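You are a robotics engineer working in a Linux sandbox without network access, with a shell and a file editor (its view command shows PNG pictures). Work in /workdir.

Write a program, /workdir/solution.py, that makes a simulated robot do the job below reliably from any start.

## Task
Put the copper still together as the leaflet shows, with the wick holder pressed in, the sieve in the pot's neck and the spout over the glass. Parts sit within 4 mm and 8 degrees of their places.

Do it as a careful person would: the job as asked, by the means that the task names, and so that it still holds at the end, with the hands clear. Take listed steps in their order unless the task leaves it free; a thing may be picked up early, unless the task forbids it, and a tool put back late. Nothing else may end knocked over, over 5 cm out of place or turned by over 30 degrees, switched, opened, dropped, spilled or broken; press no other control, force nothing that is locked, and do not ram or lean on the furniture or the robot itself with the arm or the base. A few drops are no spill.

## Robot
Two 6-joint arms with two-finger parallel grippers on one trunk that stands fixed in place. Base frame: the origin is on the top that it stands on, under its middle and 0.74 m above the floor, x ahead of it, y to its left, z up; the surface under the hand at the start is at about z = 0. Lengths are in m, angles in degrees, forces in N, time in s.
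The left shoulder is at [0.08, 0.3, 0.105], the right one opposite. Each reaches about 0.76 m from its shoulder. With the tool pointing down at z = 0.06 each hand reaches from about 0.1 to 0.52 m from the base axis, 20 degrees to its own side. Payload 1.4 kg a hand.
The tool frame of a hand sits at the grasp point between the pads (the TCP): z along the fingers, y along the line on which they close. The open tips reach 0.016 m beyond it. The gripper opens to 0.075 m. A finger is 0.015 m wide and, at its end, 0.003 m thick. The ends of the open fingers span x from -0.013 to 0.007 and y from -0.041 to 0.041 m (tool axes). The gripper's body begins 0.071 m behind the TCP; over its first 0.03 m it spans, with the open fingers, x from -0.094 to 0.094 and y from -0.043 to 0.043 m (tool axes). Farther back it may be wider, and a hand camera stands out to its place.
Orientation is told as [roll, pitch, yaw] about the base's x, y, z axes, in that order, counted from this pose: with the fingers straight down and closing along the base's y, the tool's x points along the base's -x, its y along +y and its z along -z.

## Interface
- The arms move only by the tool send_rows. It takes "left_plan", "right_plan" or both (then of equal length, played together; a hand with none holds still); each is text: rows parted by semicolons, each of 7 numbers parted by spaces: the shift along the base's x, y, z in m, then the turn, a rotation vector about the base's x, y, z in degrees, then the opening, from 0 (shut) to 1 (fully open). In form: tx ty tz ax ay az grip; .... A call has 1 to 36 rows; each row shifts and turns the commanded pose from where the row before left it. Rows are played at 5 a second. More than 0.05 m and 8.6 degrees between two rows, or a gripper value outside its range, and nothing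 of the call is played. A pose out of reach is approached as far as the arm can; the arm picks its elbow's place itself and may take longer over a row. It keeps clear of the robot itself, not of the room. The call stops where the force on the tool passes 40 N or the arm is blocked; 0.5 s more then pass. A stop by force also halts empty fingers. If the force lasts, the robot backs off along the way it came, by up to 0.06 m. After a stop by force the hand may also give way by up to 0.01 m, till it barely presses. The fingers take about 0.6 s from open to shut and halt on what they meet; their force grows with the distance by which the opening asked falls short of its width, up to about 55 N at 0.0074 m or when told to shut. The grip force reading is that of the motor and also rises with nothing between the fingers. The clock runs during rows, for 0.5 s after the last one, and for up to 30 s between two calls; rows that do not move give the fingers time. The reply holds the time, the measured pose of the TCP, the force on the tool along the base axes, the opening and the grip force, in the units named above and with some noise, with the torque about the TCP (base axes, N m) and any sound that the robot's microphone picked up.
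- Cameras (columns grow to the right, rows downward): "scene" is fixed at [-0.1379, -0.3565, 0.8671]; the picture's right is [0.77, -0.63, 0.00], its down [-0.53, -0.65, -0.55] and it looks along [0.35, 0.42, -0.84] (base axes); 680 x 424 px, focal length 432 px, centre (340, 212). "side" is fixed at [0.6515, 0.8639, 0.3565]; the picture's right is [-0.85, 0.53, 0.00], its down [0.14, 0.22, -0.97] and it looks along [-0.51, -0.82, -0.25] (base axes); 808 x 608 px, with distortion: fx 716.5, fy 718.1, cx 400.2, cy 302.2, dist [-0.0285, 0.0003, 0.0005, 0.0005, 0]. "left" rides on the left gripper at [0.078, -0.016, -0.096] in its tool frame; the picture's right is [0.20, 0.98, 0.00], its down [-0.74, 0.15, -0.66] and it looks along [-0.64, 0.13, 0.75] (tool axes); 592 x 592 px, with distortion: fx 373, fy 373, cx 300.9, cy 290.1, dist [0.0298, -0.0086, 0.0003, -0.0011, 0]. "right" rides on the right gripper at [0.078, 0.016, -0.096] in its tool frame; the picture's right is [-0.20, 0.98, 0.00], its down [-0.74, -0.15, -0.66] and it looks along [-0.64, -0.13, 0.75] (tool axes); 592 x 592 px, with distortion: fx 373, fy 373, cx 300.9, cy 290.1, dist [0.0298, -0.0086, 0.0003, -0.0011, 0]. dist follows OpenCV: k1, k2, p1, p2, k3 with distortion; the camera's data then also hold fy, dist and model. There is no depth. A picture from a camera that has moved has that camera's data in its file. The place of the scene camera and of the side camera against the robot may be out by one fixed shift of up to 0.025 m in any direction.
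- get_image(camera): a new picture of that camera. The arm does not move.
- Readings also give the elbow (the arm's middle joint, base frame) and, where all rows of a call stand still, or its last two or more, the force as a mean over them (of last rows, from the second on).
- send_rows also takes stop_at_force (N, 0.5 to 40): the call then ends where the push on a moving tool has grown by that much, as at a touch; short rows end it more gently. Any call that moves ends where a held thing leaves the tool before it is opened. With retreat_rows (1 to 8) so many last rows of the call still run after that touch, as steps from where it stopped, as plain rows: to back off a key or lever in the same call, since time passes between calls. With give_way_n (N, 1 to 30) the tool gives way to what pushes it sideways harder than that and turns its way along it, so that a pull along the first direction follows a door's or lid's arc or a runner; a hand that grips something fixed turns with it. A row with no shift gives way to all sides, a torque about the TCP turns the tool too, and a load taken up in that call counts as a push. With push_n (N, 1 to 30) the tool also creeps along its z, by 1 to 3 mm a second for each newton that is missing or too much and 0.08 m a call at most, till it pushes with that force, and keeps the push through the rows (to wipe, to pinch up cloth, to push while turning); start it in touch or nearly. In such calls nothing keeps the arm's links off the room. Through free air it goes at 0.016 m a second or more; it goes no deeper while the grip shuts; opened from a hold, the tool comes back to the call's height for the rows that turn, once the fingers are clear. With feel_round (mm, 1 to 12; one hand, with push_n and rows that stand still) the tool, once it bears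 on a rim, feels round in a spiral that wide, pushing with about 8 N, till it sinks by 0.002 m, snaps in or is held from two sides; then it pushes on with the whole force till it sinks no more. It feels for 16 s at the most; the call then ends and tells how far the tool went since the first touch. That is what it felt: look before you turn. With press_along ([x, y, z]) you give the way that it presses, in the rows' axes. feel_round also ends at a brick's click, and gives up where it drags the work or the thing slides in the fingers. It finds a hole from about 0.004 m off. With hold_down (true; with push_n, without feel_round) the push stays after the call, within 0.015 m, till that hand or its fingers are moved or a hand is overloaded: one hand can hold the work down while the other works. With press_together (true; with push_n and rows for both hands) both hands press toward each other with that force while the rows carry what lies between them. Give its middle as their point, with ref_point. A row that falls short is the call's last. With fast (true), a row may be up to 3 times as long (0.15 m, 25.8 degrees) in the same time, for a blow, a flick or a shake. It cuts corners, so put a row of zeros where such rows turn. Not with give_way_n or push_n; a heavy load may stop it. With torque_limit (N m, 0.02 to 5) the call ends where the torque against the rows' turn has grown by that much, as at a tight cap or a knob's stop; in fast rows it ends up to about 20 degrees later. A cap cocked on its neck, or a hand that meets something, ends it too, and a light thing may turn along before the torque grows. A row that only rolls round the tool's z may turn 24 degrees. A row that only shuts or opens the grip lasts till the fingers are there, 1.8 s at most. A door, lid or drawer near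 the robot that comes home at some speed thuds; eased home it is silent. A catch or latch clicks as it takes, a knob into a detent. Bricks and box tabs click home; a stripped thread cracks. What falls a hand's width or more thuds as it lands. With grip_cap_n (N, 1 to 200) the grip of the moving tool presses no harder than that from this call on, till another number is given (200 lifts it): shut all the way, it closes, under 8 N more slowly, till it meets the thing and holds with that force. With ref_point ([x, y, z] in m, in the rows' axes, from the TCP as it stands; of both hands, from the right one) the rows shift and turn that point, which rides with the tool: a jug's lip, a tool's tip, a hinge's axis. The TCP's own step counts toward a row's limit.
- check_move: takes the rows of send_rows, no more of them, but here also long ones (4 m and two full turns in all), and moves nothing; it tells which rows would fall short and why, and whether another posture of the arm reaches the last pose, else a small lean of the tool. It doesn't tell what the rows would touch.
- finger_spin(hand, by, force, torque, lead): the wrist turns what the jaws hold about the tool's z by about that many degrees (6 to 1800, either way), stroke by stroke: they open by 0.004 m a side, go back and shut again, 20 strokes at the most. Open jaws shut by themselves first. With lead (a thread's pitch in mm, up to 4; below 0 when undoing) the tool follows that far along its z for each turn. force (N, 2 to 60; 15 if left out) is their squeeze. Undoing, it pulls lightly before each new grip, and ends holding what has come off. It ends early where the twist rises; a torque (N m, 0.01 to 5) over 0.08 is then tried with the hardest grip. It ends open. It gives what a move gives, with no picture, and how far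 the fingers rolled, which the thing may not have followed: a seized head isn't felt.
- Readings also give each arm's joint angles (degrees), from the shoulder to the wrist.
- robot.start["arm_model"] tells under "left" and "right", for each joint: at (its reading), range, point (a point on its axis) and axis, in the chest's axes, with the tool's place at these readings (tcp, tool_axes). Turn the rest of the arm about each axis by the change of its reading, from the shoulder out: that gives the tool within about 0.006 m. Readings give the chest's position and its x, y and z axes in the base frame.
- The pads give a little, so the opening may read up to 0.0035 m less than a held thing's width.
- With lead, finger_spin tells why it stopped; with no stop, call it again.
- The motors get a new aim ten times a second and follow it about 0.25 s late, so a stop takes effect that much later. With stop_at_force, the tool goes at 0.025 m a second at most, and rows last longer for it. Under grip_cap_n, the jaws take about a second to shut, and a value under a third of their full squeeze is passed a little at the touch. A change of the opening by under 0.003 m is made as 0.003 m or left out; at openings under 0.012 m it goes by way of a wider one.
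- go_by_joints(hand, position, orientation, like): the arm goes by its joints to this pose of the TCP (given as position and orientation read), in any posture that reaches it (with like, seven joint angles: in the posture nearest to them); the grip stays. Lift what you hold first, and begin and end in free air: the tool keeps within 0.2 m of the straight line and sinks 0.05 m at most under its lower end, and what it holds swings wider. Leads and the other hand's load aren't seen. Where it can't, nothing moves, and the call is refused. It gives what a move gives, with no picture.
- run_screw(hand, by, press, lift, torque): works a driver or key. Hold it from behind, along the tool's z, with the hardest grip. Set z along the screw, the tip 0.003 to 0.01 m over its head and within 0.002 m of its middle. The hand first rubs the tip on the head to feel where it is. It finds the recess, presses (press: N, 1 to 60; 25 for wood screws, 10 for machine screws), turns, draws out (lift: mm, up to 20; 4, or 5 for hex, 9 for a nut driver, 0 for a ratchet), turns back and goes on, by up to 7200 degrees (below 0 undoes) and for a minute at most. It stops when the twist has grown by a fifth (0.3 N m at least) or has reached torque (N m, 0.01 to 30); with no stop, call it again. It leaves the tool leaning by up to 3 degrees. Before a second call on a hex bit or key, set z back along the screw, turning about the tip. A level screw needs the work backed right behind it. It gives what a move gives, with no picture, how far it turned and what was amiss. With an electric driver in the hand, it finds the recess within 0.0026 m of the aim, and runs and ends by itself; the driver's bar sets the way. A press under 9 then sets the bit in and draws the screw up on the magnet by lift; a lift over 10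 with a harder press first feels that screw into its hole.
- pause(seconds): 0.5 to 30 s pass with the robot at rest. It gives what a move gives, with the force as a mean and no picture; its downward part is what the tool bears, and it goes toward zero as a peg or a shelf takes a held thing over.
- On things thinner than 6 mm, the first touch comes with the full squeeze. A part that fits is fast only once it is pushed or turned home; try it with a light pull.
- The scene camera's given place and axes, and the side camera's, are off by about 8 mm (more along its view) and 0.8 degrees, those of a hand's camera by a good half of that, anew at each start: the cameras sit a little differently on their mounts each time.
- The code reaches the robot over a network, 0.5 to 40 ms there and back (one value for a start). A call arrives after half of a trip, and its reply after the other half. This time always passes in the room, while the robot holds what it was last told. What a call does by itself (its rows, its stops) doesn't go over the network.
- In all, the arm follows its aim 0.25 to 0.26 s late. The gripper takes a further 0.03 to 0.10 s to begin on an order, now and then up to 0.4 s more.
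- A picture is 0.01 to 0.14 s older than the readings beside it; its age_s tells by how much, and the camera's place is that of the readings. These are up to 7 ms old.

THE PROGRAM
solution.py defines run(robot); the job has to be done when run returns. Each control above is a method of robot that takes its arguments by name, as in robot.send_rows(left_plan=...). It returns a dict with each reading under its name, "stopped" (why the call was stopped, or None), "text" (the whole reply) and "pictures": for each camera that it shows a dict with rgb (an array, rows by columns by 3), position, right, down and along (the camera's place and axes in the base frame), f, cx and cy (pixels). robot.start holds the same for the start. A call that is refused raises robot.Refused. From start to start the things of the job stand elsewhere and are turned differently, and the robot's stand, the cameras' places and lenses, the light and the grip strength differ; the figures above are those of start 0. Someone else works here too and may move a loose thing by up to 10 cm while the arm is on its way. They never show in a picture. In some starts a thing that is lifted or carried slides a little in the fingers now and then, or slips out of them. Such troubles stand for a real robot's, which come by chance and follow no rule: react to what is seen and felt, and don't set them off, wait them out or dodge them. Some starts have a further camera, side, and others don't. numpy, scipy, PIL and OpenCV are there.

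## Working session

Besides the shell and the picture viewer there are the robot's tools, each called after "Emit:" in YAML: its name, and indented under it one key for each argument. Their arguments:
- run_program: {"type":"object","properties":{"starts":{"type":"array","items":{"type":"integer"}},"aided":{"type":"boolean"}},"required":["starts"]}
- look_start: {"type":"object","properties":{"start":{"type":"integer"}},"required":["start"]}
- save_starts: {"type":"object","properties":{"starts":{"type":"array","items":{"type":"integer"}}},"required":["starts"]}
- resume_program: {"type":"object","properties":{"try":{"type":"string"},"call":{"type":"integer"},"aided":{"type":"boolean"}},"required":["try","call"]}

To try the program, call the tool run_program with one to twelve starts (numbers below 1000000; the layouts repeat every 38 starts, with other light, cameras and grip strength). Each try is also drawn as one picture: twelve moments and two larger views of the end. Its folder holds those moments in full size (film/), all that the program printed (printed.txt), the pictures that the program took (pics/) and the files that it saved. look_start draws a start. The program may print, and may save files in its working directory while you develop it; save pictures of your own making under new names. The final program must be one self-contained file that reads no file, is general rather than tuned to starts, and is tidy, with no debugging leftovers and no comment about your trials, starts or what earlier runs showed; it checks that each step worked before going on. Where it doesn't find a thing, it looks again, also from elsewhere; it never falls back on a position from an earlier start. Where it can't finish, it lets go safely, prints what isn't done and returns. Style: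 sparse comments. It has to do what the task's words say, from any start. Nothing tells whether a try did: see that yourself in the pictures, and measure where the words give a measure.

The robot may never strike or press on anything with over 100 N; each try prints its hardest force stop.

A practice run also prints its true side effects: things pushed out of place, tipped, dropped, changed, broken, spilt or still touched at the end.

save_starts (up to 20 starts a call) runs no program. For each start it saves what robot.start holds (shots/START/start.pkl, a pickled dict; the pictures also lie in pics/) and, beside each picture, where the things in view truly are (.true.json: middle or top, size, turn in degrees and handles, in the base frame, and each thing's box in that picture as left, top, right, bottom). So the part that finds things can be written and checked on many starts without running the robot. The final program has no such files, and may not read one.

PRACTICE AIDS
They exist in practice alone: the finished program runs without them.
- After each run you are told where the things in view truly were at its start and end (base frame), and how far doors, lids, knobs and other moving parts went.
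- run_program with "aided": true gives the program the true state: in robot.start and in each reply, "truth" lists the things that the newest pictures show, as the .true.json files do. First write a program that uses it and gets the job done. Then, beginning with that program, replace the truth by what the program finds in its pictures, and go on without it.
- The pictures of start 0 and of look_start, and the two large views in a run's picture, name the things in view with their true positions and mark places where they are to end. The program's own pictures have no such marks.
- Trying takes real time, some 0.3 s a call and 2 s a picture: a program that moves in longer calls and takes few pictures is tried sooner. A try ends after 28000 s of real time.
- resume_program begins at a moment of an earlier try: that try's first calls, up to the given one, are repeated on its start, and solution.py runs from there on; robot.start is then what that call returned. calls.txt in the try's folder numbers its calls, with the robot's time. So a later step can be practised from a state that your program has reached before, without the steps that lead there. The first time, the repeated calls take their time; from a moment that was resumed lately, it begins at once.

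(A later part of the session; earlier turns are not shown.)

```bash
cd /workdir; cat src/i_job.py
```

```text
from h_plan import *


# ---------------------------------------------------------------- the job

PARKS = DEG * np.array([[turn, -20, 75, 65, 0, 0] for turn in (-70, -35, 0, 35, 70)])
LET_GO = np.r_[[1.5 * MM] * 2, 3 * MM, [2.5 * DEG] * 3]
FEET = {'trivet': LEGS, 'pail': [(0, 0, 0), (25, 0, 0)], 'pipe': [(0, 0, 81), (130, 0, 0)]}
PROBES = MM * np.array([(0, 0, 0), (0, 0, 0), (0, 0, 0), (2, 0, 0), (-2, 0, 0), (0, 2, 0), (0, -2, 0)])
CELLS = np.mgrid[-0.14:0.67:0.04, -0.82:0.83:0.04, 0.02:0.03].reshape(3, -1).T


def feet(name):
    return np.array(FEET.get(name, [(0, 0, 0)])) * MM


class Job(Driver):
    def __init__(self, robot):
        super().__init__(robot, World())
        self.done, self.unloaded = [], {}
        self.strikes, self.unfound, self.pressed, self.stow = Counter(), set(), False, False
        self.matches, self.trusted = {}, set()

    def play(self, arm, postures, gap=None, **options):
        stopped, name = super().play(arm, postures, gap, **options), arm.load
        if name and (arm.gap < 2 * MM or 'left the tool' in str(stopped)):
            self.drop(arm)
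            raise Moved(f'the {name} has slipped out of the hand')
        return stopped

    # ------------------------------------------------------------ looking

    def look(self, arm):
        """Takes a picture in, and forgets the things that are not where they were."""
        world = self.world
        shot = self.robot.get_image(camera=arm.hand)['pictures'][arm.hand]
        sure = [name for name in FIXTURES if world.proof.get(name, 0) > 0.75]
        sight = Sight(world, arm, shot, self.done)
        sought = SHAPES if arm.hand in self.trusted else FIXTURES
        self.matches = matches = sight.absorb([name for name in sought if name not in self.done + sure])
        for name, match in matches.items():
            if match.score > 0.5 or name in sure or world.holder(name):
                self.strikes[name] = 0
            elif match.score < 0.15 and match.shown > 0.6 and match.area > (800 if name in self.done else 250):
                self.strikes[name] += 1
                if self.strikes[name] > (2 if name in self.done else 0):
                    self.forget(name)
        return matches

    def forget(self, name):
        self.world.forget(name)
        self.strikes[name] = 0
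        if name in self.done:
            del self.done[self.done.index(name):]

    def view(self, points, weights, spans, arms=None):
        """Looks at the points with the free arm that can do it best. Returns that arm, or None."""
        world = self.world
        options = [(*choose_view(world, arm, points, weights, spans, self.rng), arm)
                   for arm in arms or world.arms.values() if not arm.load]
        worth, q, arm = max(options, key=lambda option: option[0])
        try:
            if worth > 0:
                self.go(arm, q, FULL)
                self.look(arm)
                return arm
        except Trouble as trouble:
            print(trouble)
        return None

    def inspect(self, name, span=0.2, about=None):
        """Looks at the thing, or at what lies close about these points of it. Returns the arm that did, or None."""
        points = SHAPES[name].balls[:, :3]
        points = points[::7] if about is None else points[cKDTree(about).query(points)[0] < 0.02]
        points, ones = apply(self.world.where(name), points), np.ones(len(points))
        for stretch in (1, 1.3, 1.8):
            if arm := self.view(points, ones, ones * stretch * max(span, 1.8 * SHAPES[name].radius)):
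                return arm
        return None

    def find(self, needed, doubted):
        """Looks over the table, and closely at whatever hints at a thing, till all are known and the doubted ones clearly."""
        world, spans, unseen = self.world, np.array([[0.36], [0.2]]) + 0 * CELLS[:, 0], np.ones((2, len(CELLS)))

        def around(point, width):
            return np.exp(-(norm((CELLS - point)[:, :2]) / width) ** 2)

        for count in range(90):
            missing = [name for name in SHAPES if name not in world.poses]
            if count == 50:
                self.unfound.update(missing)
            missing = [name for name in missing if name in needed or name not in self.unfound]
            hints = sum(around(world.centre(name), 0.03) for name in doubted if world.proof.get(name, 1) < 0.55) * unseen[1]
            if not missing and (hints.max() < 0.1 or count > 50):
                return
            hints += sum(around(world.clues[name], 0.03) for name in missing if name in world.clues) * unseen[1]
            likely = sum(0.03 + around(world.last_seen[name], 0.15) if name in world.last_seen else 1 for name in missing)
            weights = unseen * [[1], [0.04]] * likely * world.on_table(CELLS) + [[0], [25]] * hints
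            weights *= world.gaps(CELLS, 0, PARTS, table=False) > -5 * MM
            some = weights > 1e-4 * weights.max()
            arm = self.view(CELLS[some.nonzero()[1]], weights[some], spans[some]) if some.any() else None
            if arm:
                camera = arm.tool() @ arm.lens()
                shown = quality(camera, CELLS, spans) * unhidden(world, arm, camera[:3, 3], CELLS + 0.02 * UP)
                unseen *= 1 - 0.85 * shown
            unseen *= np.where(weights == weights.max(), 0.8, 1)
        raise Lost(f'cannot find the {" and the ".join(missing)}')

    def watch(self, arm, doubt=0.25):
        """Looks at how the load lies in the hand. Returns whether that could be told."""
        for scale in (1, 8):
            self.world.shake(arm.load, wobble(self.world.poses[arm.load], arm.tool(), scale * doubt))
            score = self.look(arm).get(arm.load, Match()).score
            if score > 0.55:
                break
        return score > 0.45

    def calibrate(self, arm):
        """Looks at the board till it is clear how the hand truly points."""
        world, good = self.world, 0
        for _ in range(12):
            points = CELLS[norm(CELLS - [0.33, 0, 0]) < 0.25]
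            if 'board' in world.poses:
                points = apply(world.poses['board'], SHAPES['board'].balls[:, :3])
            weights = self.rng.random(len(points)) ** 4
            if self.view(points, weights, np.full(len(points), 0.4 - 0.08 * good), [arm]):
                match = self.matches.get('board', Match())
                good += match.score > 0.75 and match.area > 10000
            if good == 2:
                break
        self.trusted.add(arm.hand)

    # ------------------------------------------------------------ single moves

    def make_way(self, arm, postures):
        """Parks the other arm clear of these postures."""
        other = self.world.other(arm)
        points, radii = arm.balls(postures, FULL)
        spots, sizes = other.balls(PARKS, FULL)
        worth = np.minimum([separation(points, radii, spot, sizes).min() for spot in spots], 0.12)
        worth += 3 * self.world.clearance(other, PARKS, FULL, alone=True) - 0.03 * travel(PARKS, other.q)
        if travel(PARKS[worth.argmax()], other.q) > 0.02:
            self.go(other, PARKS[worth.argmax()])

    def withdraw(self, arm, gap):
        self.grip(arm, gap)
        self.reach(arm, arm.tool() @ shift(-BACK * UP), 0.25)

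    def pick(self, name, move):
        """Takes the part up, or from the other hand, unless it turns out to lie elsewhere."""
        world, arm, giver = self.world, move.arm, self.world.holder(name)
        planned = move.leave @ world.poses[name] if giver else world.poses[name]
        grip = inv(planned) @ move.take

        def target(back):
            if name not in world.poses:
                raise Moved(f'the {name} has gone')
            T = world.where(name)
            T = turned_like(name, T, planned) @ grip
            if apart(move.take, T) > 7 * MM:
                raise Moved(f'the {name} lies elsewhere')
            return T @ shift(-back * UP)

        q = arm.solve(move.take @ shift(-np.array([0.12, 0.095, 0.07, BACK])[:, None] * UP))
        if giver:
            self.make_way(giver, giver.solve(move.leave[None]))
            self.go(giver, giver.solve(move.leave))
            self.settle(giver, move.leave, [PADS], 2 * MM)
            self.watch(giver)
        else:
            self.make_way(arm, q)
        for outlook in q[:3][(room(q[:3]) > 2 * DEG) & (world.clearance(arm, q[:3], FULL) > 0.015)][:1]:
            self.go(arm, outlook, FULL)
            self.look(arm)
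        self.go(arm, arm.solve(target(BACK)), move.gap)
        self.look(arm)
        way = arm.solve(np.array([target(0), target(BACK / 2)]))
        if world.clearance(arm, way, move.gap, [name], alone=True, tips=2.5).min() < -4 * MM:
            raise Trouble(f'something is in the way of the {name}')
        self.settle(arm, target(BACK - 5 * MM), np.zeros((1, 3)), 1.5 * MM)
        try:
            self.reach(arm, target(6 * MM), 0.2)
            self.look(arm)
            self.settle(arm, target(0), [move.depth * UP], 0.9 * MM)
            self.grip(arm, 0, grip_cap_n=30 if name == 'glass' else 200)
            if arm.gap < 2 * MM or abs(arm.gap + MM - move.width) > (8 if name == 'wick' else 5) * MM:
                world.loosen(name, 3 * LET_GO)
                world.proof[name] = 0
                raise Trouble(f'the fingers missed the {name}')
        except Trouble:
            self.withdraw(arm, move.gap)
            raise
        if giver:
            self.load(arm, self.unload(giver))
            self.withdraw(giver, opening(giver.gap + MM, TIGHT))
            self.watch(arm, 1)
        else:
            taken, world.rested[name] = arm.tool(), world.poses[name]
            self.load(arm, name)
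            self.reach(arm, shift(LIFT * UP) @ taken, 0.15)
            if not self.watch(arm):
                self.reach(arm, taken, 0.1, free=False)
                self.release(arm, move.gap)
                raise Trouble(f'the {name} is not held well')

    def load(self, arm, name):
        T = inv(arm.tool()) @ self.world.where(name)
        self.world.put(name, T, np.repeat([0.5 * MM, 0.3 * DEG], 3), 1)
        self.world.shake(name, about_pads(T, np.diag([0, 1.5 * MM, 0]), 1.5 * DEG * np.eye(3)))
        arm.load, self.unloaded[arm.hand] = name, self.friction[arm.hand].terms[:, 0].copy()
        self.friction[arm.hand].reload()

    def unload(self, arm):
        world, name = self.world, arm.load
        T, arm.load, self.stow = world.where(name), None, False
        world.put(name, T, LET_GO, 0.6)
        world.last_seen[name] = world.centre(name)
        self.friction[arm.hand].reload(self.unloaded[arm.hand])
        return name

    def release(self, arm, gap):
        self.unload(arm)
        self.withdraw(arm, gap)
        self.look(arm)

    def drop(self, arm):
        """The load is gone: into its seat if it was just above it, or else who knows where."""
        world, name = self.world, self.unload(arm)
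        if SEATS[name][0] in (*self.done, 'board') and norm((world.where(name) - seat(world, name))[:2, 3]) < 0.015:
            world.put(name, turned_like(name, seat(world, name), world.where(name)), 3 * LET_GO, 0.6)
            self.reach(arm, arm.tool() @ shift(-BACK * UP), 0.25)
            self.inspect(name)
        else:
            self.forget(name)

    def lay(self, name, move):
        """Puts the part down on the table."""
        world, arm = self.world, move.arm

        def target(height):
            return shift((height - lowest(name, move.leave @ world.poses[name])) * UP) @ move.leave

        self.make_way(arm, arm.solve(target(LIFT)[None]))
        self.go(arm, arm.solve(target(LIFT)))
        planned = world.poses[name]
        self.watch(arm)
        if apart(planned, world.poses[name]) > 8 * MM:
            raise Moved(f'the {name} has slid in the fingers')
        self.reach(arm, target(4 * MM), 0.2)
        self.sink(arm, target(-MM), lambda: lowest(name, world.where(name)))
        self.release(arm, move.gap)

    def insert(self, name, move):
        """Lets the part down into its seat."""
        world, arm, depth = self.world, move.arm, SEATS[name][2] * MM

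        def target(height, aside=np.zeros(3)):
            if SEATS[name][0] not in world.poses:
                raise Moved(f'the {SEATS[name][0]} has gone')
            T = turned_like(name, seat(world, name), move.leave @ world.poses[name])
            return shift(height * UP + aside) @ T @ inv(world.poses[name])

        def hover(height, aside=np.zeros(3)):
            self.settle(arm, target(height, aside), apply(world.poses[name], feet(name)), 0.65 * MM)

        def height():
            return (apply(world.where(name), feet(name)) - apply(seat(world, name), feet(name)))[:, 2].max()

        def watch(doubt=0.25):
            self.stow = not self.watch(arm, doubt)
            if self.stow:
                raise Trouble(f'cannot tell how the {name} lies in the hand')
            if apart(move.leave, target(0)) > 12 * MM:
                raise Moved(f'the {name} has slid in the fingers')

        self.make_way(arm, arm.solve(target(headroom(name))[None]))
        self.go(arm, arm.solve(target(headroom(name) + 0.015)))
        clear, spotter = arm.tool(), None
        watch()
        try:
            if headroom(name) > depth:
                hover(headroom(name) + 4 * MM)
                watch()
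            for count, aside in enumerate(PROBES):
                self.reach(arm, target(depth + 4 * MM), 0.15)
                watch()
                if spotter:
                    self.look(spotter)
                elif count or name == 'pipe':
                    spotter = self.inspect(name, about=feet(name))
                hover(depth + 1.5 * MM, aside)
                self.sink(arm, target(max(depth - 7 * MM, -2 * MM), aside), lambda: height() - max(depth - 7 * MM, 0))
                world.loosen(arm.hand, ARM_DOUBT[18:])
                watch(0.5)
                if spotter:
                    self.look(spotter)
                if height() < max(depth - 4 * MM, 0.55 * depth):
                    break
            else:
                self.stow = True
                raise Trouble(f'the {name} does not go in')
        except Trouble:
            if arm.load:
                self.reach(arm, shift((clear - arm.tool())[2, 3] * UP) @ arm.tool(), 0.15, free=False)
            raise
        if height() > MM:
            self.sink(arm, shift(-(height() + 2 * MM) * UP) @ arm.tool(), lambda: height() + 0.5 * MM)
        self.release(arm, move.gap)

    def press(self, name):
        """Pushes the part home with a fingertip on either side of its middle."""
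        world = self.world
        arm, frame = plan_press(world, name)

        def target(height):
            if not self.seated(name, PROUD, 2):
                raise Trouble(f'the {name} is not in its seat')
            return shift(apply(world.where(name), [0, 0, COLLAR]) + height * UP) @ frame

        self.make_way(arm, arm.solve(target(BACK)[None]))
        self.go(arm, arm.solve(target(BACK)), STRADDLE)
        self.look(arm)
        self.reach(arm, target(0.012), 0.2)
        self.look(arm)
        self.settle(arm, target(2 * MM), [0.015 * UP], 0.8 * MM)
        above, idle, force, push = arm.tool(), self.force(arm), np.zeros(3), PUSH
        for _ in range(12):
            step = np.clip((force - push * UP) / 1500, -0.012, 0.012) - 0.001 * UP
            self.play(arm, arm.solve(shift(np.linspace(0, step, 4)[[1, 2, 3, 3]]) @ arm.tool(self.aimed(arm))))
            force = self.force(arm) - idle
            if 'snap' in self.reply['text']:
                push = min(push, max(force[2] + 8, 20))
            if force[2] > push - 2:
                self.pressed = True
                break
        self.reach(arm, above, 0.1, free=False)
        self.reach(arm, shift(BACK * UP) @ above, 0.2)
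        world.loosen(name, LET_GO)
        self.look(arm)
        self.pressed = self.pressed and self.seated(name)

    # ------------------------------------------------------------ the steps in their order

    def seated(self, name, proud=0.0, slack=1.0):
        world = self.world
        if not {name, SEATS[name][0], *(['coil'] if name == 'pipe' else [])} <= set(world.poses) or world.holder(name):
            return False
        T = turned_like(name, seat(world, name), world.where(name))
        marks = [CUP] if name == 'coil' else feet(name) if name in FEET else [SHAPES[name].centre]
        miss = apply(world.where(name), marks) - apply(T, marks)
        miss[:, 2] -= np.clip(miss[:, 2], 0, proud)
        return norm(miss).max() < 3 * MM * slack and norm(offset(T, world.where(name))[3:]) < 6 * DEG * slack + 10 * proud

    def accept(self, name):
        T = turned_like(name, seat(self.world, name), self.world.where(name))
        self.world.assume(name, T, [0.5 * MM, 0.5 * MM, 0.3 * MM, *[0.012 if name == 'coil' else 0.005] * 2, 1])
        self.done.append(name)

    def advance(self, name):
        """Takes one step for the sake of this part."""
        world, proud = self.world, PROUD if name == 'wick' and not self.pressed else 0
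        self.find([name, *FIXTURES], [name] if name not in world.poses or not self.seated(name, proud, 6) else [])
        if not set(earlier(name)) <= set(self.done):
            return
        for span in (0.2, 0.17, 0.25):
            if name == 'pail' and name in world.poses and not world.spout_seen and not world.holder(name):
                self.inspect(name, span, SHAPES[name].solids[1].path[1:])
                self.stow = not world.spout_seen and self.rng.random() < 0.5
        for span in (0.18, 0.24):
            if self.seated(name, proud, 6) and not self.seated(name, proud):
                world.loosen(name, LET_GO)
                self.inspect(name, span)
        if self.seated(name, proud) and proud:
            self.press(name)
        elif self.seated(name, slack=1.3):
            self.accept(name)
        elif name in world.poses and set(earlier(name)) <= set(self.done):
            self.shift(next_move(world, name, self.stow, self.rng))

    def shift(self, move):
        """Makes the move. Where it fails, the hand is to come another way next time."""
        step, tool = (self.lay if move.lay_by else self.insert, move.leave) if move.arm.load else (self.pick, move.take)
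        try:
            step(move.name, move)
        except Trouble as trouble:
            if not isinstance(trouble, Moved):
                self.world.shunned[move.arm.hand].append(tool)
            raise

    def review(self):
        """Looks the finished still over; a part that is out of its seat has to be done again."""
        for name in ('dome', 'pail', 'trivet'):
            if name in self.done:
                self.inspect(name, 0.3)
        self.done = list(takewhile(lambda name: self.seated(name, slack=2), self.done))

    def assemble(self):
        if not self.world.poses:
            for arm in self.world.arms.values():
                self.glide(arm, [DEG * np.array([0, 15, 70, 70, 0, 0]), REST])
            for arm in self.world.arms.values():
                self.calibrate(arm)
            self.find(FIXTURES, PARTS)
        effort = Counter()
        while todo := [name for name in PARTS if name not in self.done]:
            effort[todo[0]] += 1
            if effort[todo[0]] > 45:
                raise Lost(f'gave up on the {todo[0]}')
            try:
                self.advance(todo[0])
                if len(self.done) == len(PARTS):
                    self.review()
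            except Trouble as trouble:
                print(trouble)
                effort[todo[0]] += 2

    def work(self):
        try:
            self.assemble()
        except (Trouble, Lost) as trouble:
            print(trouble)
        for arm in list(self.world.arms.values()) * 3:
            try:
                if arm.load:
                    self.shift(next_move(self.world, arm.load, True, self.rng))
                self.make_way(self.world.other(arm), self.world.other(arm).q[None])
            except Trouble as trouble:
                print(trouble)
        todo = [name for name in PARTS if name not in self.done]
        print(f'not in place: {", ".join(todo)}' if todo else 'the still is put together')


def run(robot):
    Job(robot).work()
```

```bash
cd /workdir; mv data/new/*.pkl data/; cat src/h_plan.py
```

```text
from g_sight import *


# ---------------------------------------------------------------- where the parts belong

# What each part sits on, where on it, and how far it is let down into it (mm).
SEATS = {
    'burner': ('board', (0, 0, 20), 7),
    'wick': ('burner', (0, 0, 20.8), 9.2),
    'trivet': ('board', (0, 0, 20), 12),
    'pot': ('trivet', (0, 0, 60.2), 7.7),
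    'sieve': ('pot', (0, 0, 71), 18.7),
    'column': ('pot', (0, 0, 78.3), 11.6),
    'dome': ('column', (0, 0, 45), 11.8),
    'glass': ('board', (196, 0, 20), 5),
    'pail': ('board', (130, 0, 70), 14),
    'coil': ('pail', (0, 0, 2.5), 30.5),
    'pipe': ('dome', (0, 0, -19.2), 12),
    'thermometer': ('pipe', (0, 0, 116.5), 16.2),
}
FOLDS = {'trivet': 3, 'pail': 1, 'pipe': 1}
NECK, CUP = 74 * MM * UP, 122 * MM * UP


def seat(world, name):
    base, at, _ = SEATS[name]
    p = apply(world.where(base), np.array(at) * MM)
    if name != 'pipe':
        return shift(p) @ spin(2, heading(world.where('board')))
    neck, cup = apply(world.where('dome'), NECK), apply(world.where('coil'), CUP)
    way = unit((cup - neck) * [1, 1, 0])
    spare = (cup - neck) @ way - 130 * MM
    return shift(np.r_[neck[:2], p[2]] + 0.3 * spare * way) @ spin(2, np.arctan2(way[1], way[0]))


def headroom(name):
    """How far above its seat the part is clear of everything."""
    return (87.2 if name == 'coil' else SEATS[name][2]) * MM


def turned_like(name, T, model):
    """T turned about its axis to the model's heading, as far as the part's symmetry allows."""
    angle = heading(inv(T) @ model)
    pitch = 2 * np.pi / FOLDS[name] if name in FOLDS else 1e-6
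    return T @ spin(2, pitch * np.round(angle / pitch))


def unrolled(name, T):
    if name in FOLDS:
        return T
    return pose((spin(2, np.arctan2(T[1, 2], T[0, 2])) @ spin(1, tilt(T)))[:3, :3], T[:3, 3])


# ---------------------------------------------------------------- grips

Zone = namedtuple('Zone', 'width spots cost frame wall turns', defaults=(0, np.eye(4), 0, (0,)))
Grips = namedtuple('Grips', 'frames widths depths costs grace')
BACK, LIFT = 45 * MM, 25 * MM


def on_arc(index):
    path = SHAPES['pipe'].solids[2].path
    way = path[index + 1] - path[index - 1]
    return shift(path[index]) @ spin(1, np.arctan2(way[0], way[2]))


def askew(name):
    """Zones in which the jaws take a small turned part by two opposite corners."""
    rz = SHAPES[name].solids[0].rz
    rz = np.r_[rz, rz * [-1, 1]]
    for angle in DEG * np.arange(15, 91, 15):
        along = rz @ [np.cos(angle), np.sin(angle)]
        a, b = rz[along > along.max() - 1e-6].mean(0), rz[along < along.min() + 1e-6].mean(0)
        if np.ptp(along) > 0.88 * norm(a - b):
            yield Zone(np.ptp(along) / MM, [(0, 11.5)], 3, shift([0, *(a + b) / 2]) @ spin(0, angle))


# The jaws close across the z axis of a zone's frame, or across a wall round it.
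# A spot is a height along that axis and how far beyond the TCP it is held (mm).
ZONES = {
    'burner': [Zone(47.8, [(14, 8), (15, 11), (17, 11), (10, 3)])],
    'wick': [Zone(22, [(15, 11), (18, 11), (17, 8)]), *askew('wick')],
    'trivet': [Zone(10.2, [(63, 3)], wall=42.8, turns=range(0, 120, 15)),
               Zone(7.2, [(35, 6)], 3, shift([0, 0.043, 0]), turns=range(0, 360, 30)),
               *(Zone(9.8, [(0, 4)], 3, spin(2, a * DEG) @ shift([0.0428, 0, 0.063]) @ spin(0, np.pi / 2), turns=(0, 180))
                 for a in (0, 30, 60))],
    'pot': [Zone(48, [(81, 0), (83, 6), (80, 10)])],
    'sieve': [Zone(12.2, [(29, 4), (30, 9), (32, 11)]), Zone(39.6, [(1.2, 10)], 3)],
    'column': [Zone(47.8, [(42, 0), (44, 7), (30, 0)])],
    'dome': [Zone(19, [(67, 4), (68, 9)]), Zone(58.8, [(29, 2)], 2)],
    'glass': [Zone(39.8, [(27, 0), (29, 6), (20, 3)])],
    'pail': [Zone(3.9, [(83, 7)], wall=35.5, turns=range(0, 360, 15)), Zone(71, [(62, 5)], 1, turns=range(0, 360, 15))],
    'coil': [Zone(18, [(102.5, 8), (105, 10), (108, 4)]), Zone(50.6, [(62, -3), (62, 6)], 2), Zone(10, [(22, 8)], 4)],
    'pipe': [*(Zone(9.6, [(0, depth)], cost, on_arc(k), turns=range(0, 360, 30))
               for k, cost in ((12, 0.5), (17, 0), (22, 0.2)) for depth in (2, 12.5)),
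             *(Zone(9.6, [(0, 12.5)], 2.5, on_arc(k), turns=(90, 270)) for k in (7, 28, 33)),
             Zone(12.2, [(122, 4), (122, 11)], 1.5, turns=range(0, 360, 30))],
    'thermometer': [Zone(29.8, [(24.7, 3), (24.7, 8), (23, 11.5), (21, 12)]), *askew('thermometer')],
}
PAD = np.array([(x, 0, z) for z in np.arange(15.5, -35, -4)
                for x in np.linspace(0.71 * z - 16, 6.5, int(7 - z / 5))]) * MM


@cache
def grips(name):
    """The tool's poses in the part's frame at which the hand fits round it."""
    shape, arm, found = SHAPES[name], Arm('left'), []
    rolls = spin(2, np.arange(6) * np.pi / 3 if name == 'coil' else np.zeros(1))

    def distance(frames, points):
        points = apply(frames, points)
        return np.min([shape.distance(apply(T, points.reshape(-1, 3))) for T in rolls], 0).reshape(points.shape[:2])

    for zone in ZONES[name]:
        leans = np.arange(-180, 180, 15 if name == 'pipe' or zone.cost > 2 else 7.5)
        height, depth, side, turn, lean = np.array([(*spot, side, turn, lean) for spot in zone.spots for turn in zone.turns
                                                    for side in {zone.wall, -zone.wall} for lean in leans]).T
        frames = (zone.frame @ spin(2, turn * DEG) @ shift(np.c_[0 * side, side, height] * MM) @ spin(1, lean * DEG)
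                  @ pose(DOWN) @ shift(np.c_[4 * (side != 0), 0 * side, -depth] * MM))
        width = zone.width * MM
        gap = min(width + (22 if zone.wall else 16) * MM, FULL)
        balls, pads = arm.hand_balls(gap), PAD + [0, width / 2 + (3.5 if zone.wall else 0.8) * MM, 0]
        ok, least = np.ones(len(frames), bool), np.where(balls[:, 3] < 11 * MM, min(4 * MM, (gap - width) / 3), 8 * MM)
        for back in (0, 0.012, 0.025):
            ok[ok] = (distance(frames[ok] @ shift(-back * UP), balls[:, :3]) - balls[:, 3] > least).all(1)
        ok[ok] = distance(frames[ok], np.r_[pads, pads * [1, -1, 1]]).min(1) > 0
        v = apply(inv(frames @ arm.lens()), [[0, 0, 0]])[:, 0]
        unseen = np.clip(abs(v[:, 1] / np.maximum(v[:, 2], MM) + 0.2) - 0.4, 0, 0.6)
        cost = zone.cost + 0.5 * (depth / 11) ** 2 + unseen + (lean / (30 if zone.wall else 150)) ** 2
        found.append([frames[ok], np.full(ok.sum(), width), depth[ok] * MM, cost[ok], np.zeros(ok.sum())])
    return Grips(*map(np.concatenate, zip(*found)))


# ---------------------------------------------------------------- plans

Move = namedtuple('Move', 'name arm width gap depth take leave lay_by')
Care = namedtuple('Care', 'play clearance room')
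EASY, TIGHT = Care(14 * MM, 4 * MM, 3 * DEG), Care(8 * MM, 2 * MM, 2 * DEG)
LAYS = {name: [spin(1, angle * DEG) for angle in {'wick': (0, 90), 'coil': (90,), 'thermometer': (57, 90, 100)}.get(name, (0,))]
        for name in PARTS}
LAYS['pipe'] = attitudes('pipe', [94])
UNDERSIDE = np.r_[LINK_BALLS[3], CAMERA_BALLS, FINGER_BALLS[[0, 1, -6]]]


def opening(width, care):
    return min(max(width, 10 * MM) + care.play, FULL)


def stations(arm, tools, lift):
    """The postures at the part, drawn back from it, and raised."""
    return arm.solve(np.array([tools, tools @ shift(-BACK * UP), shift(lift * UP) @ tools]))


class Place:
    """A pose of a part, and what it costs each arm to hold it there with each grip and turn."""

    def __init__(self, world, name, T, lift, choice, care, without=()):
        self.world, self.lift, self.choice, self.care, self.without = world, lift, choice, care, [name, *without]
        count = FOLDS.get(name, 24 if abs(T[2, 2]) > 0.99 else 48)
        self.turned, self.centre = T @ spin(2, np.arange(count) * 2 * np.pi / count), apply(T, SHAPES[name].centre)
        self.cost, self.checked = np.full((2, len(choice.frames), count), np.inf, np.float32), [False, False]
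        rows = np.einsum('tj,gjk->gtk', self.turned[:, 2], choice.frames)
        low = rows[..., :3] @ UNDERSIDE[:, :3].T + rows[..., 3:] - UNDERSIDE[:, 3]
        low[..., -3:] -= abs(rows[..., 1:2]) * choice.widths[:, None, None] / 2
        grip, turn = np.nonzero(low.min(-1) > -3 * MM * choice.grace[:, None])
        tools = self.turned[turn] @ choice.frames[grip]
        for k, arm in enumerate(world.arms.values()):
            reach = norm(tools[:, :2, 3] - foot(arm.hand)[:2])
            near = np.flatnonzero(reach < 0.76)
            near = near[room(arm.solve(tools[near])) > 0]
            spare = room(stations(arm, tools[near], lift)).min(0)
            cost = 2 * np.maximum(1 - spare / (15 * DEG), 0) ** 2 + (reach[near] / 0.5) ** 2
            cost += sum(4 * (apart(tools[near], tried) < 0.018) for tried in world.shunned[arm.hand] if len(near))
            self.cost[k, grip[near], turn[near]] = np.where(spare > care.room * (1 - choice.grace[grip[near]]), cost, np.inf)
        self.best = self.cost.min(2)
        points = apply(shift(LIFT / 2 * UP) @ T, SHAPES[name].balls[:, :3])
        if (world.gaps(points, SHAPES[name].balls[:, 3], [*self.without, *FIXTURES, *earlier(name)]) < -MM).any():
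            self.best, self.checked = self.best + np.inf, [True, True]

    def check(self, k):
        """Adds the cost of coming close to other things."""
        arm = list(self.world.arms.values())[k]
        for width in np.unique(self.choice.widths):
            grip, turn = np.nonzero(np.isfinite(self.cost[k]) & (self.choice.widths == width)[:, None])
            at, back, raised = stations(arm, self.turned[turn] @ self.choice.frames[grip], self.lift)
            spare, least = np.full(len(at), FAR), self.care.clearance - 6 * MM * self.choice.grace[grip]
            for q in (at, back, (at + back) / 2, raised):
                for some in np.array_split(np.flatnonzero(spare > least), len(at) // 300 + 1):
                    if len(some):
                        spare[some] = np.minimum(spare[some], self.world.clearance(
                            arm, q[some], opening(width, self.care), self.without, alone=True, tips=2.5))
            self.cost[k, grip, turn] += np.where(spare > least, 3 * np.maximum(1 - spare / 0.022, 0) ** 2, np.inf)
        self.best, self.checked[k] = self.cost.min(2), True

    def checked_best(self):
        for k in (0, 1):
            if not self.checked[k]:
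                self.check(k)
        return self.best

    def tool(self, k, grip):
        return self.turned[self.cost[k, grip].argmin()] @ self.choice.frames[grip]


def earlier(name):
    return PARTS[:PARTS.index(name)]


def lay_bys(world, name, count, avoid):
    """Poses on free parts of the table, clear of some points, in which the part can be put down."""
    grid = apply(world.where('board'), np.mgrid[-0.48:0.6:0.015, -0.27:0.33:0.015, 0.005:0.006].reshape(3, -1).T)
    taken = np.min([world.gaps(grid + z * UP, 0, [name], table=False) for z in (0, 0.025, 0.055)], 0) < 8 * MM
    taken |= ~world.on_table(grid, -0.03)
    cells, shape, lays = grid[~taken, :2], SHAPES[name], LAYS[name]
    if len(avoid) and world.holder(name) and abs(tilt(np.array(lays)) - tilt(world.rested[name])).min() > 10 * DEG:
        lays = [*lays, pose(world.rested[name][:3, :3])]
    reach = np.sort([norm(cells - foot(hand)[:2]) for hand in SIDE], 0)
    free = np.min([cKDTree(grid[taken, :2]).query(cells)[0], reach[0] - 0.11, norm(cells) - 0.08], 0)
    worth = 10 * np.minimum(free, 0.11) - 4 * abs(reach[0] - 0.35) - 3 * np.maximum(reach[1] - 0.45, 0)
    size = max(norm(apply(R, shape.balls[:, :3] - shape.centre)[:, :2]).max() for R in lays)
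    worth[(free < size + 0.01) | (reach[0] < 0.17)] = -np.inf
    for point in avoid:
        worth[norm(cells - point[:2]) < size + 0.13] = -np.inf
    found = []
    for _ in range(count):
        if worth.max() == -np.inf:
            break
        cell = cells[worth.argmax()]
        worth[norm(cells - cell) < 0.28 / np.sqrt(count)] = -np.inf
        for R in lays:
            for yaw in np.arange(0, 360 / FOLDS.get(name, 1), 30 if name in FOLDS or abs(R[2, 2]) < 0.999 else 360):
                T = spin(2, yaw * DEG) @ R
                found.append(shift([*cell - apply(T, shape.centre)[:2], -lowest(name, T)]) @ T)
    return found


def cheapest(places, goals, in_hand, price):
    """The cheapest moves to one of the first places, each as (from, arm, grip, to), and their cost."""
    costs, legs, source, best = np.array([place.best for place in places]), [], None, ([], np.inf)
    for _ in range(4):
        down = (in_hand + costs).reshape(len(places), -1)
        legs.append((down.argmin(1), source))
        if down[:goals].min() < best[1]:
            moves, to = [], down[:goals].min(1).argmin()
            for how, origin in legs[::-1]:
                k, grip = divmod(how[to], costs.shape[2])
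                moves.insert(0, (None if origin is None else origin[k, grip], k, grip, to))
                to = moves[0][0]
            best = moves, down[:goals].min()
        up = down.min(1)[:, None, None] + costs + price
        up[:goals] = np.inf
        source, in_hand = up.argmin(0), up.min(0)
    return best


def hands_apart(arms, frames, widths, care):
    """Whether two hands fit round one part together, and each can draw back from it."""
    a, b = (np.r_[arm.hand_balls(width), arm.hand_balls(opening(width, care))] for arm, width in zip(arms, widths))
    between = shift(np.array([0, 0.02, 0])[:, None] * UP) @ inv(frames[0]) @ frames[1] @ shift(-np.array([0, 0, 0.02])[:, None] * UP)
    return separation(apply(between, b[:, :3]), 1.4 * b[:, 3], a[:, :3], 1.4 * a[:, 3]).min() > care.clearance / 2


def meeting(world, name, arms, frames, care, rng):
    """The cost of the best pose in mid-air at which both arms can hold the part with these grips, and that pose."""
    T = pose(Rotation.random(1500, rng).as_matrix(), rng.uniform([0.12, -0.3, 0.08], [0.5, 0.3, 0.28], (1500, 3)))
    T = T[world.on_table(T[:, :3, 3], -0.05)] @ shift(-SHAPES[name].centre)
    for arm, frame in zip(arms, frames):
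        T = T[room(arm.solve(T @ frame)) > 2 * care.room]
    q = [arm.solve(T @ frame @ shift(-np.array([0, BACK])[:, None, None] * UP)) for arm, frame in zip(arms, frames)]
    spare, shape = np.minimum(*map(room, q)).min(0), SHAPES[name].balls
    if not len(T):
        return np.inf, None
    (a, ra), (b, rb) = (arm.balls(postures[0], FULL) for arm, postures in zip(arms, q))
    links_end = sum(map(len, LINK_BALLS[:3]))
    clear = np.min([separation(a, ra, b[:, :links_end], rb[:links_end]), separation(b, rb, a[:, :links_end], ra[:links_end]),
                    world.gaps(apply(T, shape[:, :3]), shape[:, 3], [name]).min(1),
                    *(world.clearance(arm, some, FULL, [name], alone=True) for arm, both in zip(arms, q) for some in both)], 0)
    cost = 3 * np.maximum(1 - spare / (20 * DEG), 0) ** 2 + 3 * np.maximum(1 - clear / FAR, 0) ** 2 + 5 * T[:, 2, 3]
    cost[(spare < 2 * care.room) | (clear < 0.02)] = np.inf
    return cost.min(), T[cost.argmin()]


def hand_over(world, name, choice, care, holding, finishing, rng):
    """A pass from hand to hand, given what each grip costs before and after it: the giver, both grips and both tools' poses."""
    arms, count, found = list(world.arms.values()), FOLDS.get(name, 24), []
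    cost = holding[:, :, None] + finishing[::-1, None]
    if cost.min() == np.inf:
        return None
    odds = np.exp((cost.min() - cost) / 2).ravel()
    for k, i, j in zip(*np.unravel_index(rng.choice(len(odds), 2000, p=odds / odds.sum()), cost.shape)):
        pair, frames = (arms[k], arms[1 - k]), (choice.frames[i], spin(2, 2 * np.pi * rng.integers(count) / count) @ choice.frames[j])
        if frames[0][:3, 2] @ frames[1][:3, 2] < 0.4 and hands_apart(pair, frames, choice.widths[[i, j]], care):
            found.append((*meeting(world, name, pair, frames, care, rng), k, i, j, frames))
        if len(found) > 150 or sum(option[0] < np.inf for option in found) > 15:
            break
    price, T, k, i, j, frames = min(found, key=lambda option: option[0] + cost[option[2:5]], default=[np.inf] * 6)
    return (k, i, j, T @ frames[0], T @ frames[1]) if price < np.inf else None


def plan(world, name, care, without=(), avoid=(), rng=None):
    """The first move on the part's way to its seat, or else to a place clear of the points to avoid. With rng, by a hand-over."""
    arms, holder, choice = list(world.arms.values()), world.holder(name), grips(name)
    price, start, found = choice.costs + 4, None, (None, np.inf)

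    def move(k, grip, take, leave, lay_by):
        return Move(name, arms[k], choice.widths[grip], opening(choice.widths[grip], care), choice.depths[grip], take, leave, lay_by)

    if holder:
        choice = Grips(*(np.r_[a, [b]] for a, b in zip(choice, (inv(world.poses[name]), holder.gap + MM, 0, 0, 1))))
        price = np.r_[price, np.inf]
    else:
        start = Place(world, name, unrolled(name, world.where(name)), LIFT, choice, care, without)
        if start.checked_best().min() == np.inf:
            return None
    in_hand = np.full((2, len(price)), np.inf) if holder else start.best + price
    if holder:
        in_hand[arms.index(holder), -1] = 6
    places = [] if len(avoid) else [Place(world, name, seat(world, name), headroom(name) + 0.015, choice, care, without)]
    if rng:
        places += [Place(world, name, T, LIFT, choice, care) for T in lay_bys(world, name, 6, ()) if T[2, 2] > 0.999]
        finishing = np.min([place.checked_best() + 8 * (place is not places[0]) for place in places], 0) + price
        if not (way := hand_over(world, name, choice, care, in_hand, finishing, rng)):
            return None
        k, i, j, giving, taking = way
        return move(1 - k, j, taking, giving, True) if holder else move(k, i, start.tool(k, i), giving, True)
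    for count, enough in ((0, 12), (6, 19), (24, np.inf)):
        places += [Place(world, name, T, LIFT, choice, care, without) for T in lay_bys(world, name, count, avoid)]
        while places:
            moves, cost = cheapest(places, len(places) if len(avoid) else 1, in_hand, price)
            open_points = [(places[j], k) for i, k, _, to in moves for j in (i, to) if j is not None and not places[j].checked[k]]
            if moves and not open_points:
                _, k, grip, to = moves[0]
                found = move(k, grip, start and start.tool(k, grip), places[to].tool(k, grip), to > 0 or len(avoid) > 0), cost
            if not open_points:
                break
            open_points[0][0].check(open_points[0][1])
        if found[1] < enough:
            break
    return found[0]


def next_move(world, name, stow, rng):
    """The next move for the sake of this part: with it, or with another that is in the way. To stow is to put a load down."""
    loads = [arm.load for arm in world.arms.values() if arm.load]
    points = world.where('board')[None, :3, 3] if name in loads else np.array([world.centre(name), seat(world, name)[:3, 3]])

    def attempt(part, without=(), aside=False):
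        avoid = points if aside or part != name else ()
        for chance in (None,) if len(avoid) else (None, rng):
            for care in (EASY, TIGHT):
                if move := plan(world, part, care, without, avoid, chance):
                    return move

    for aside in (stow, not stow) if loads else (stow,):
        if move := attempt(loads[0] if loads else name, aside=aside):
            return move
    loose = [part for part in PARTS[PARTS.index(name) + 1:] if part in world.poses and not loads]
    nearness = {part: norm(apply(world.where(part), SHAPES[part].balls[:, :3])[:, None, :2] - points[:, :2]).min() for part in loose}
    loose = [part for part in sorted(loose, key=nearness.get) if nearness[part] < 0.16]
    for count in range(1, len(loose) + 1):
        if attempt(name, loose[:count]):
            for part in loose[count - 1::-1]:
                if move := attempt(part):
                    return move
    raise Trouble(f'no way to bring the {name} to its place')


COLLAR, PROUD, STRADDLE, PUSH = 20.8 * MM, 12 * MM, 10 * MM, 32


def plan_press(world, name):
    """The arm, and the tool's pose from the top of the part, for a push with the fingertips."""
    yaw, lean = DEG * np.mgrid[0:360:15, -40:31:10].reshape(2, -1)
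    frames = spin(2, yaw) @ spin(1, lean) @ pose(DOWN) @ shift(np.c_[5 * np.sign(lean), 0 * lean, 0 * lean - 15.5] * MM)
    tools, options = shift(apply(world.where(name), [0, 0, COLLAR])) @ frames, []
    for arm in world.arms.values():
        q = arm.solve(shift(np.array([-0.05, 0, BACK])[:, None, None] * UP) @ tools)
        spare = np.min([world.clearance(arm, some, STRADDLE, [name], alone=True) for some in q[1:]], 0)
        cost = (lean / 0.5) ** 2 + norm(tools[:, :2, 3] - foot(arm.hand)[:2]) - np.minimum(room(q).min(0), 0.2) * 5
        cost[(room(q).min(0) < 2 * DEG) | (spare < 4 * MM)] = np.inf
        options.append((cost.min(), arm, frames[cost.argmin()]))
    cost, arm, frame = min(options, key=lambda option: option[0])
    if cost == np.inf:
        raise Trouble(f'no way to press the {name}')
    return arm, frame
```

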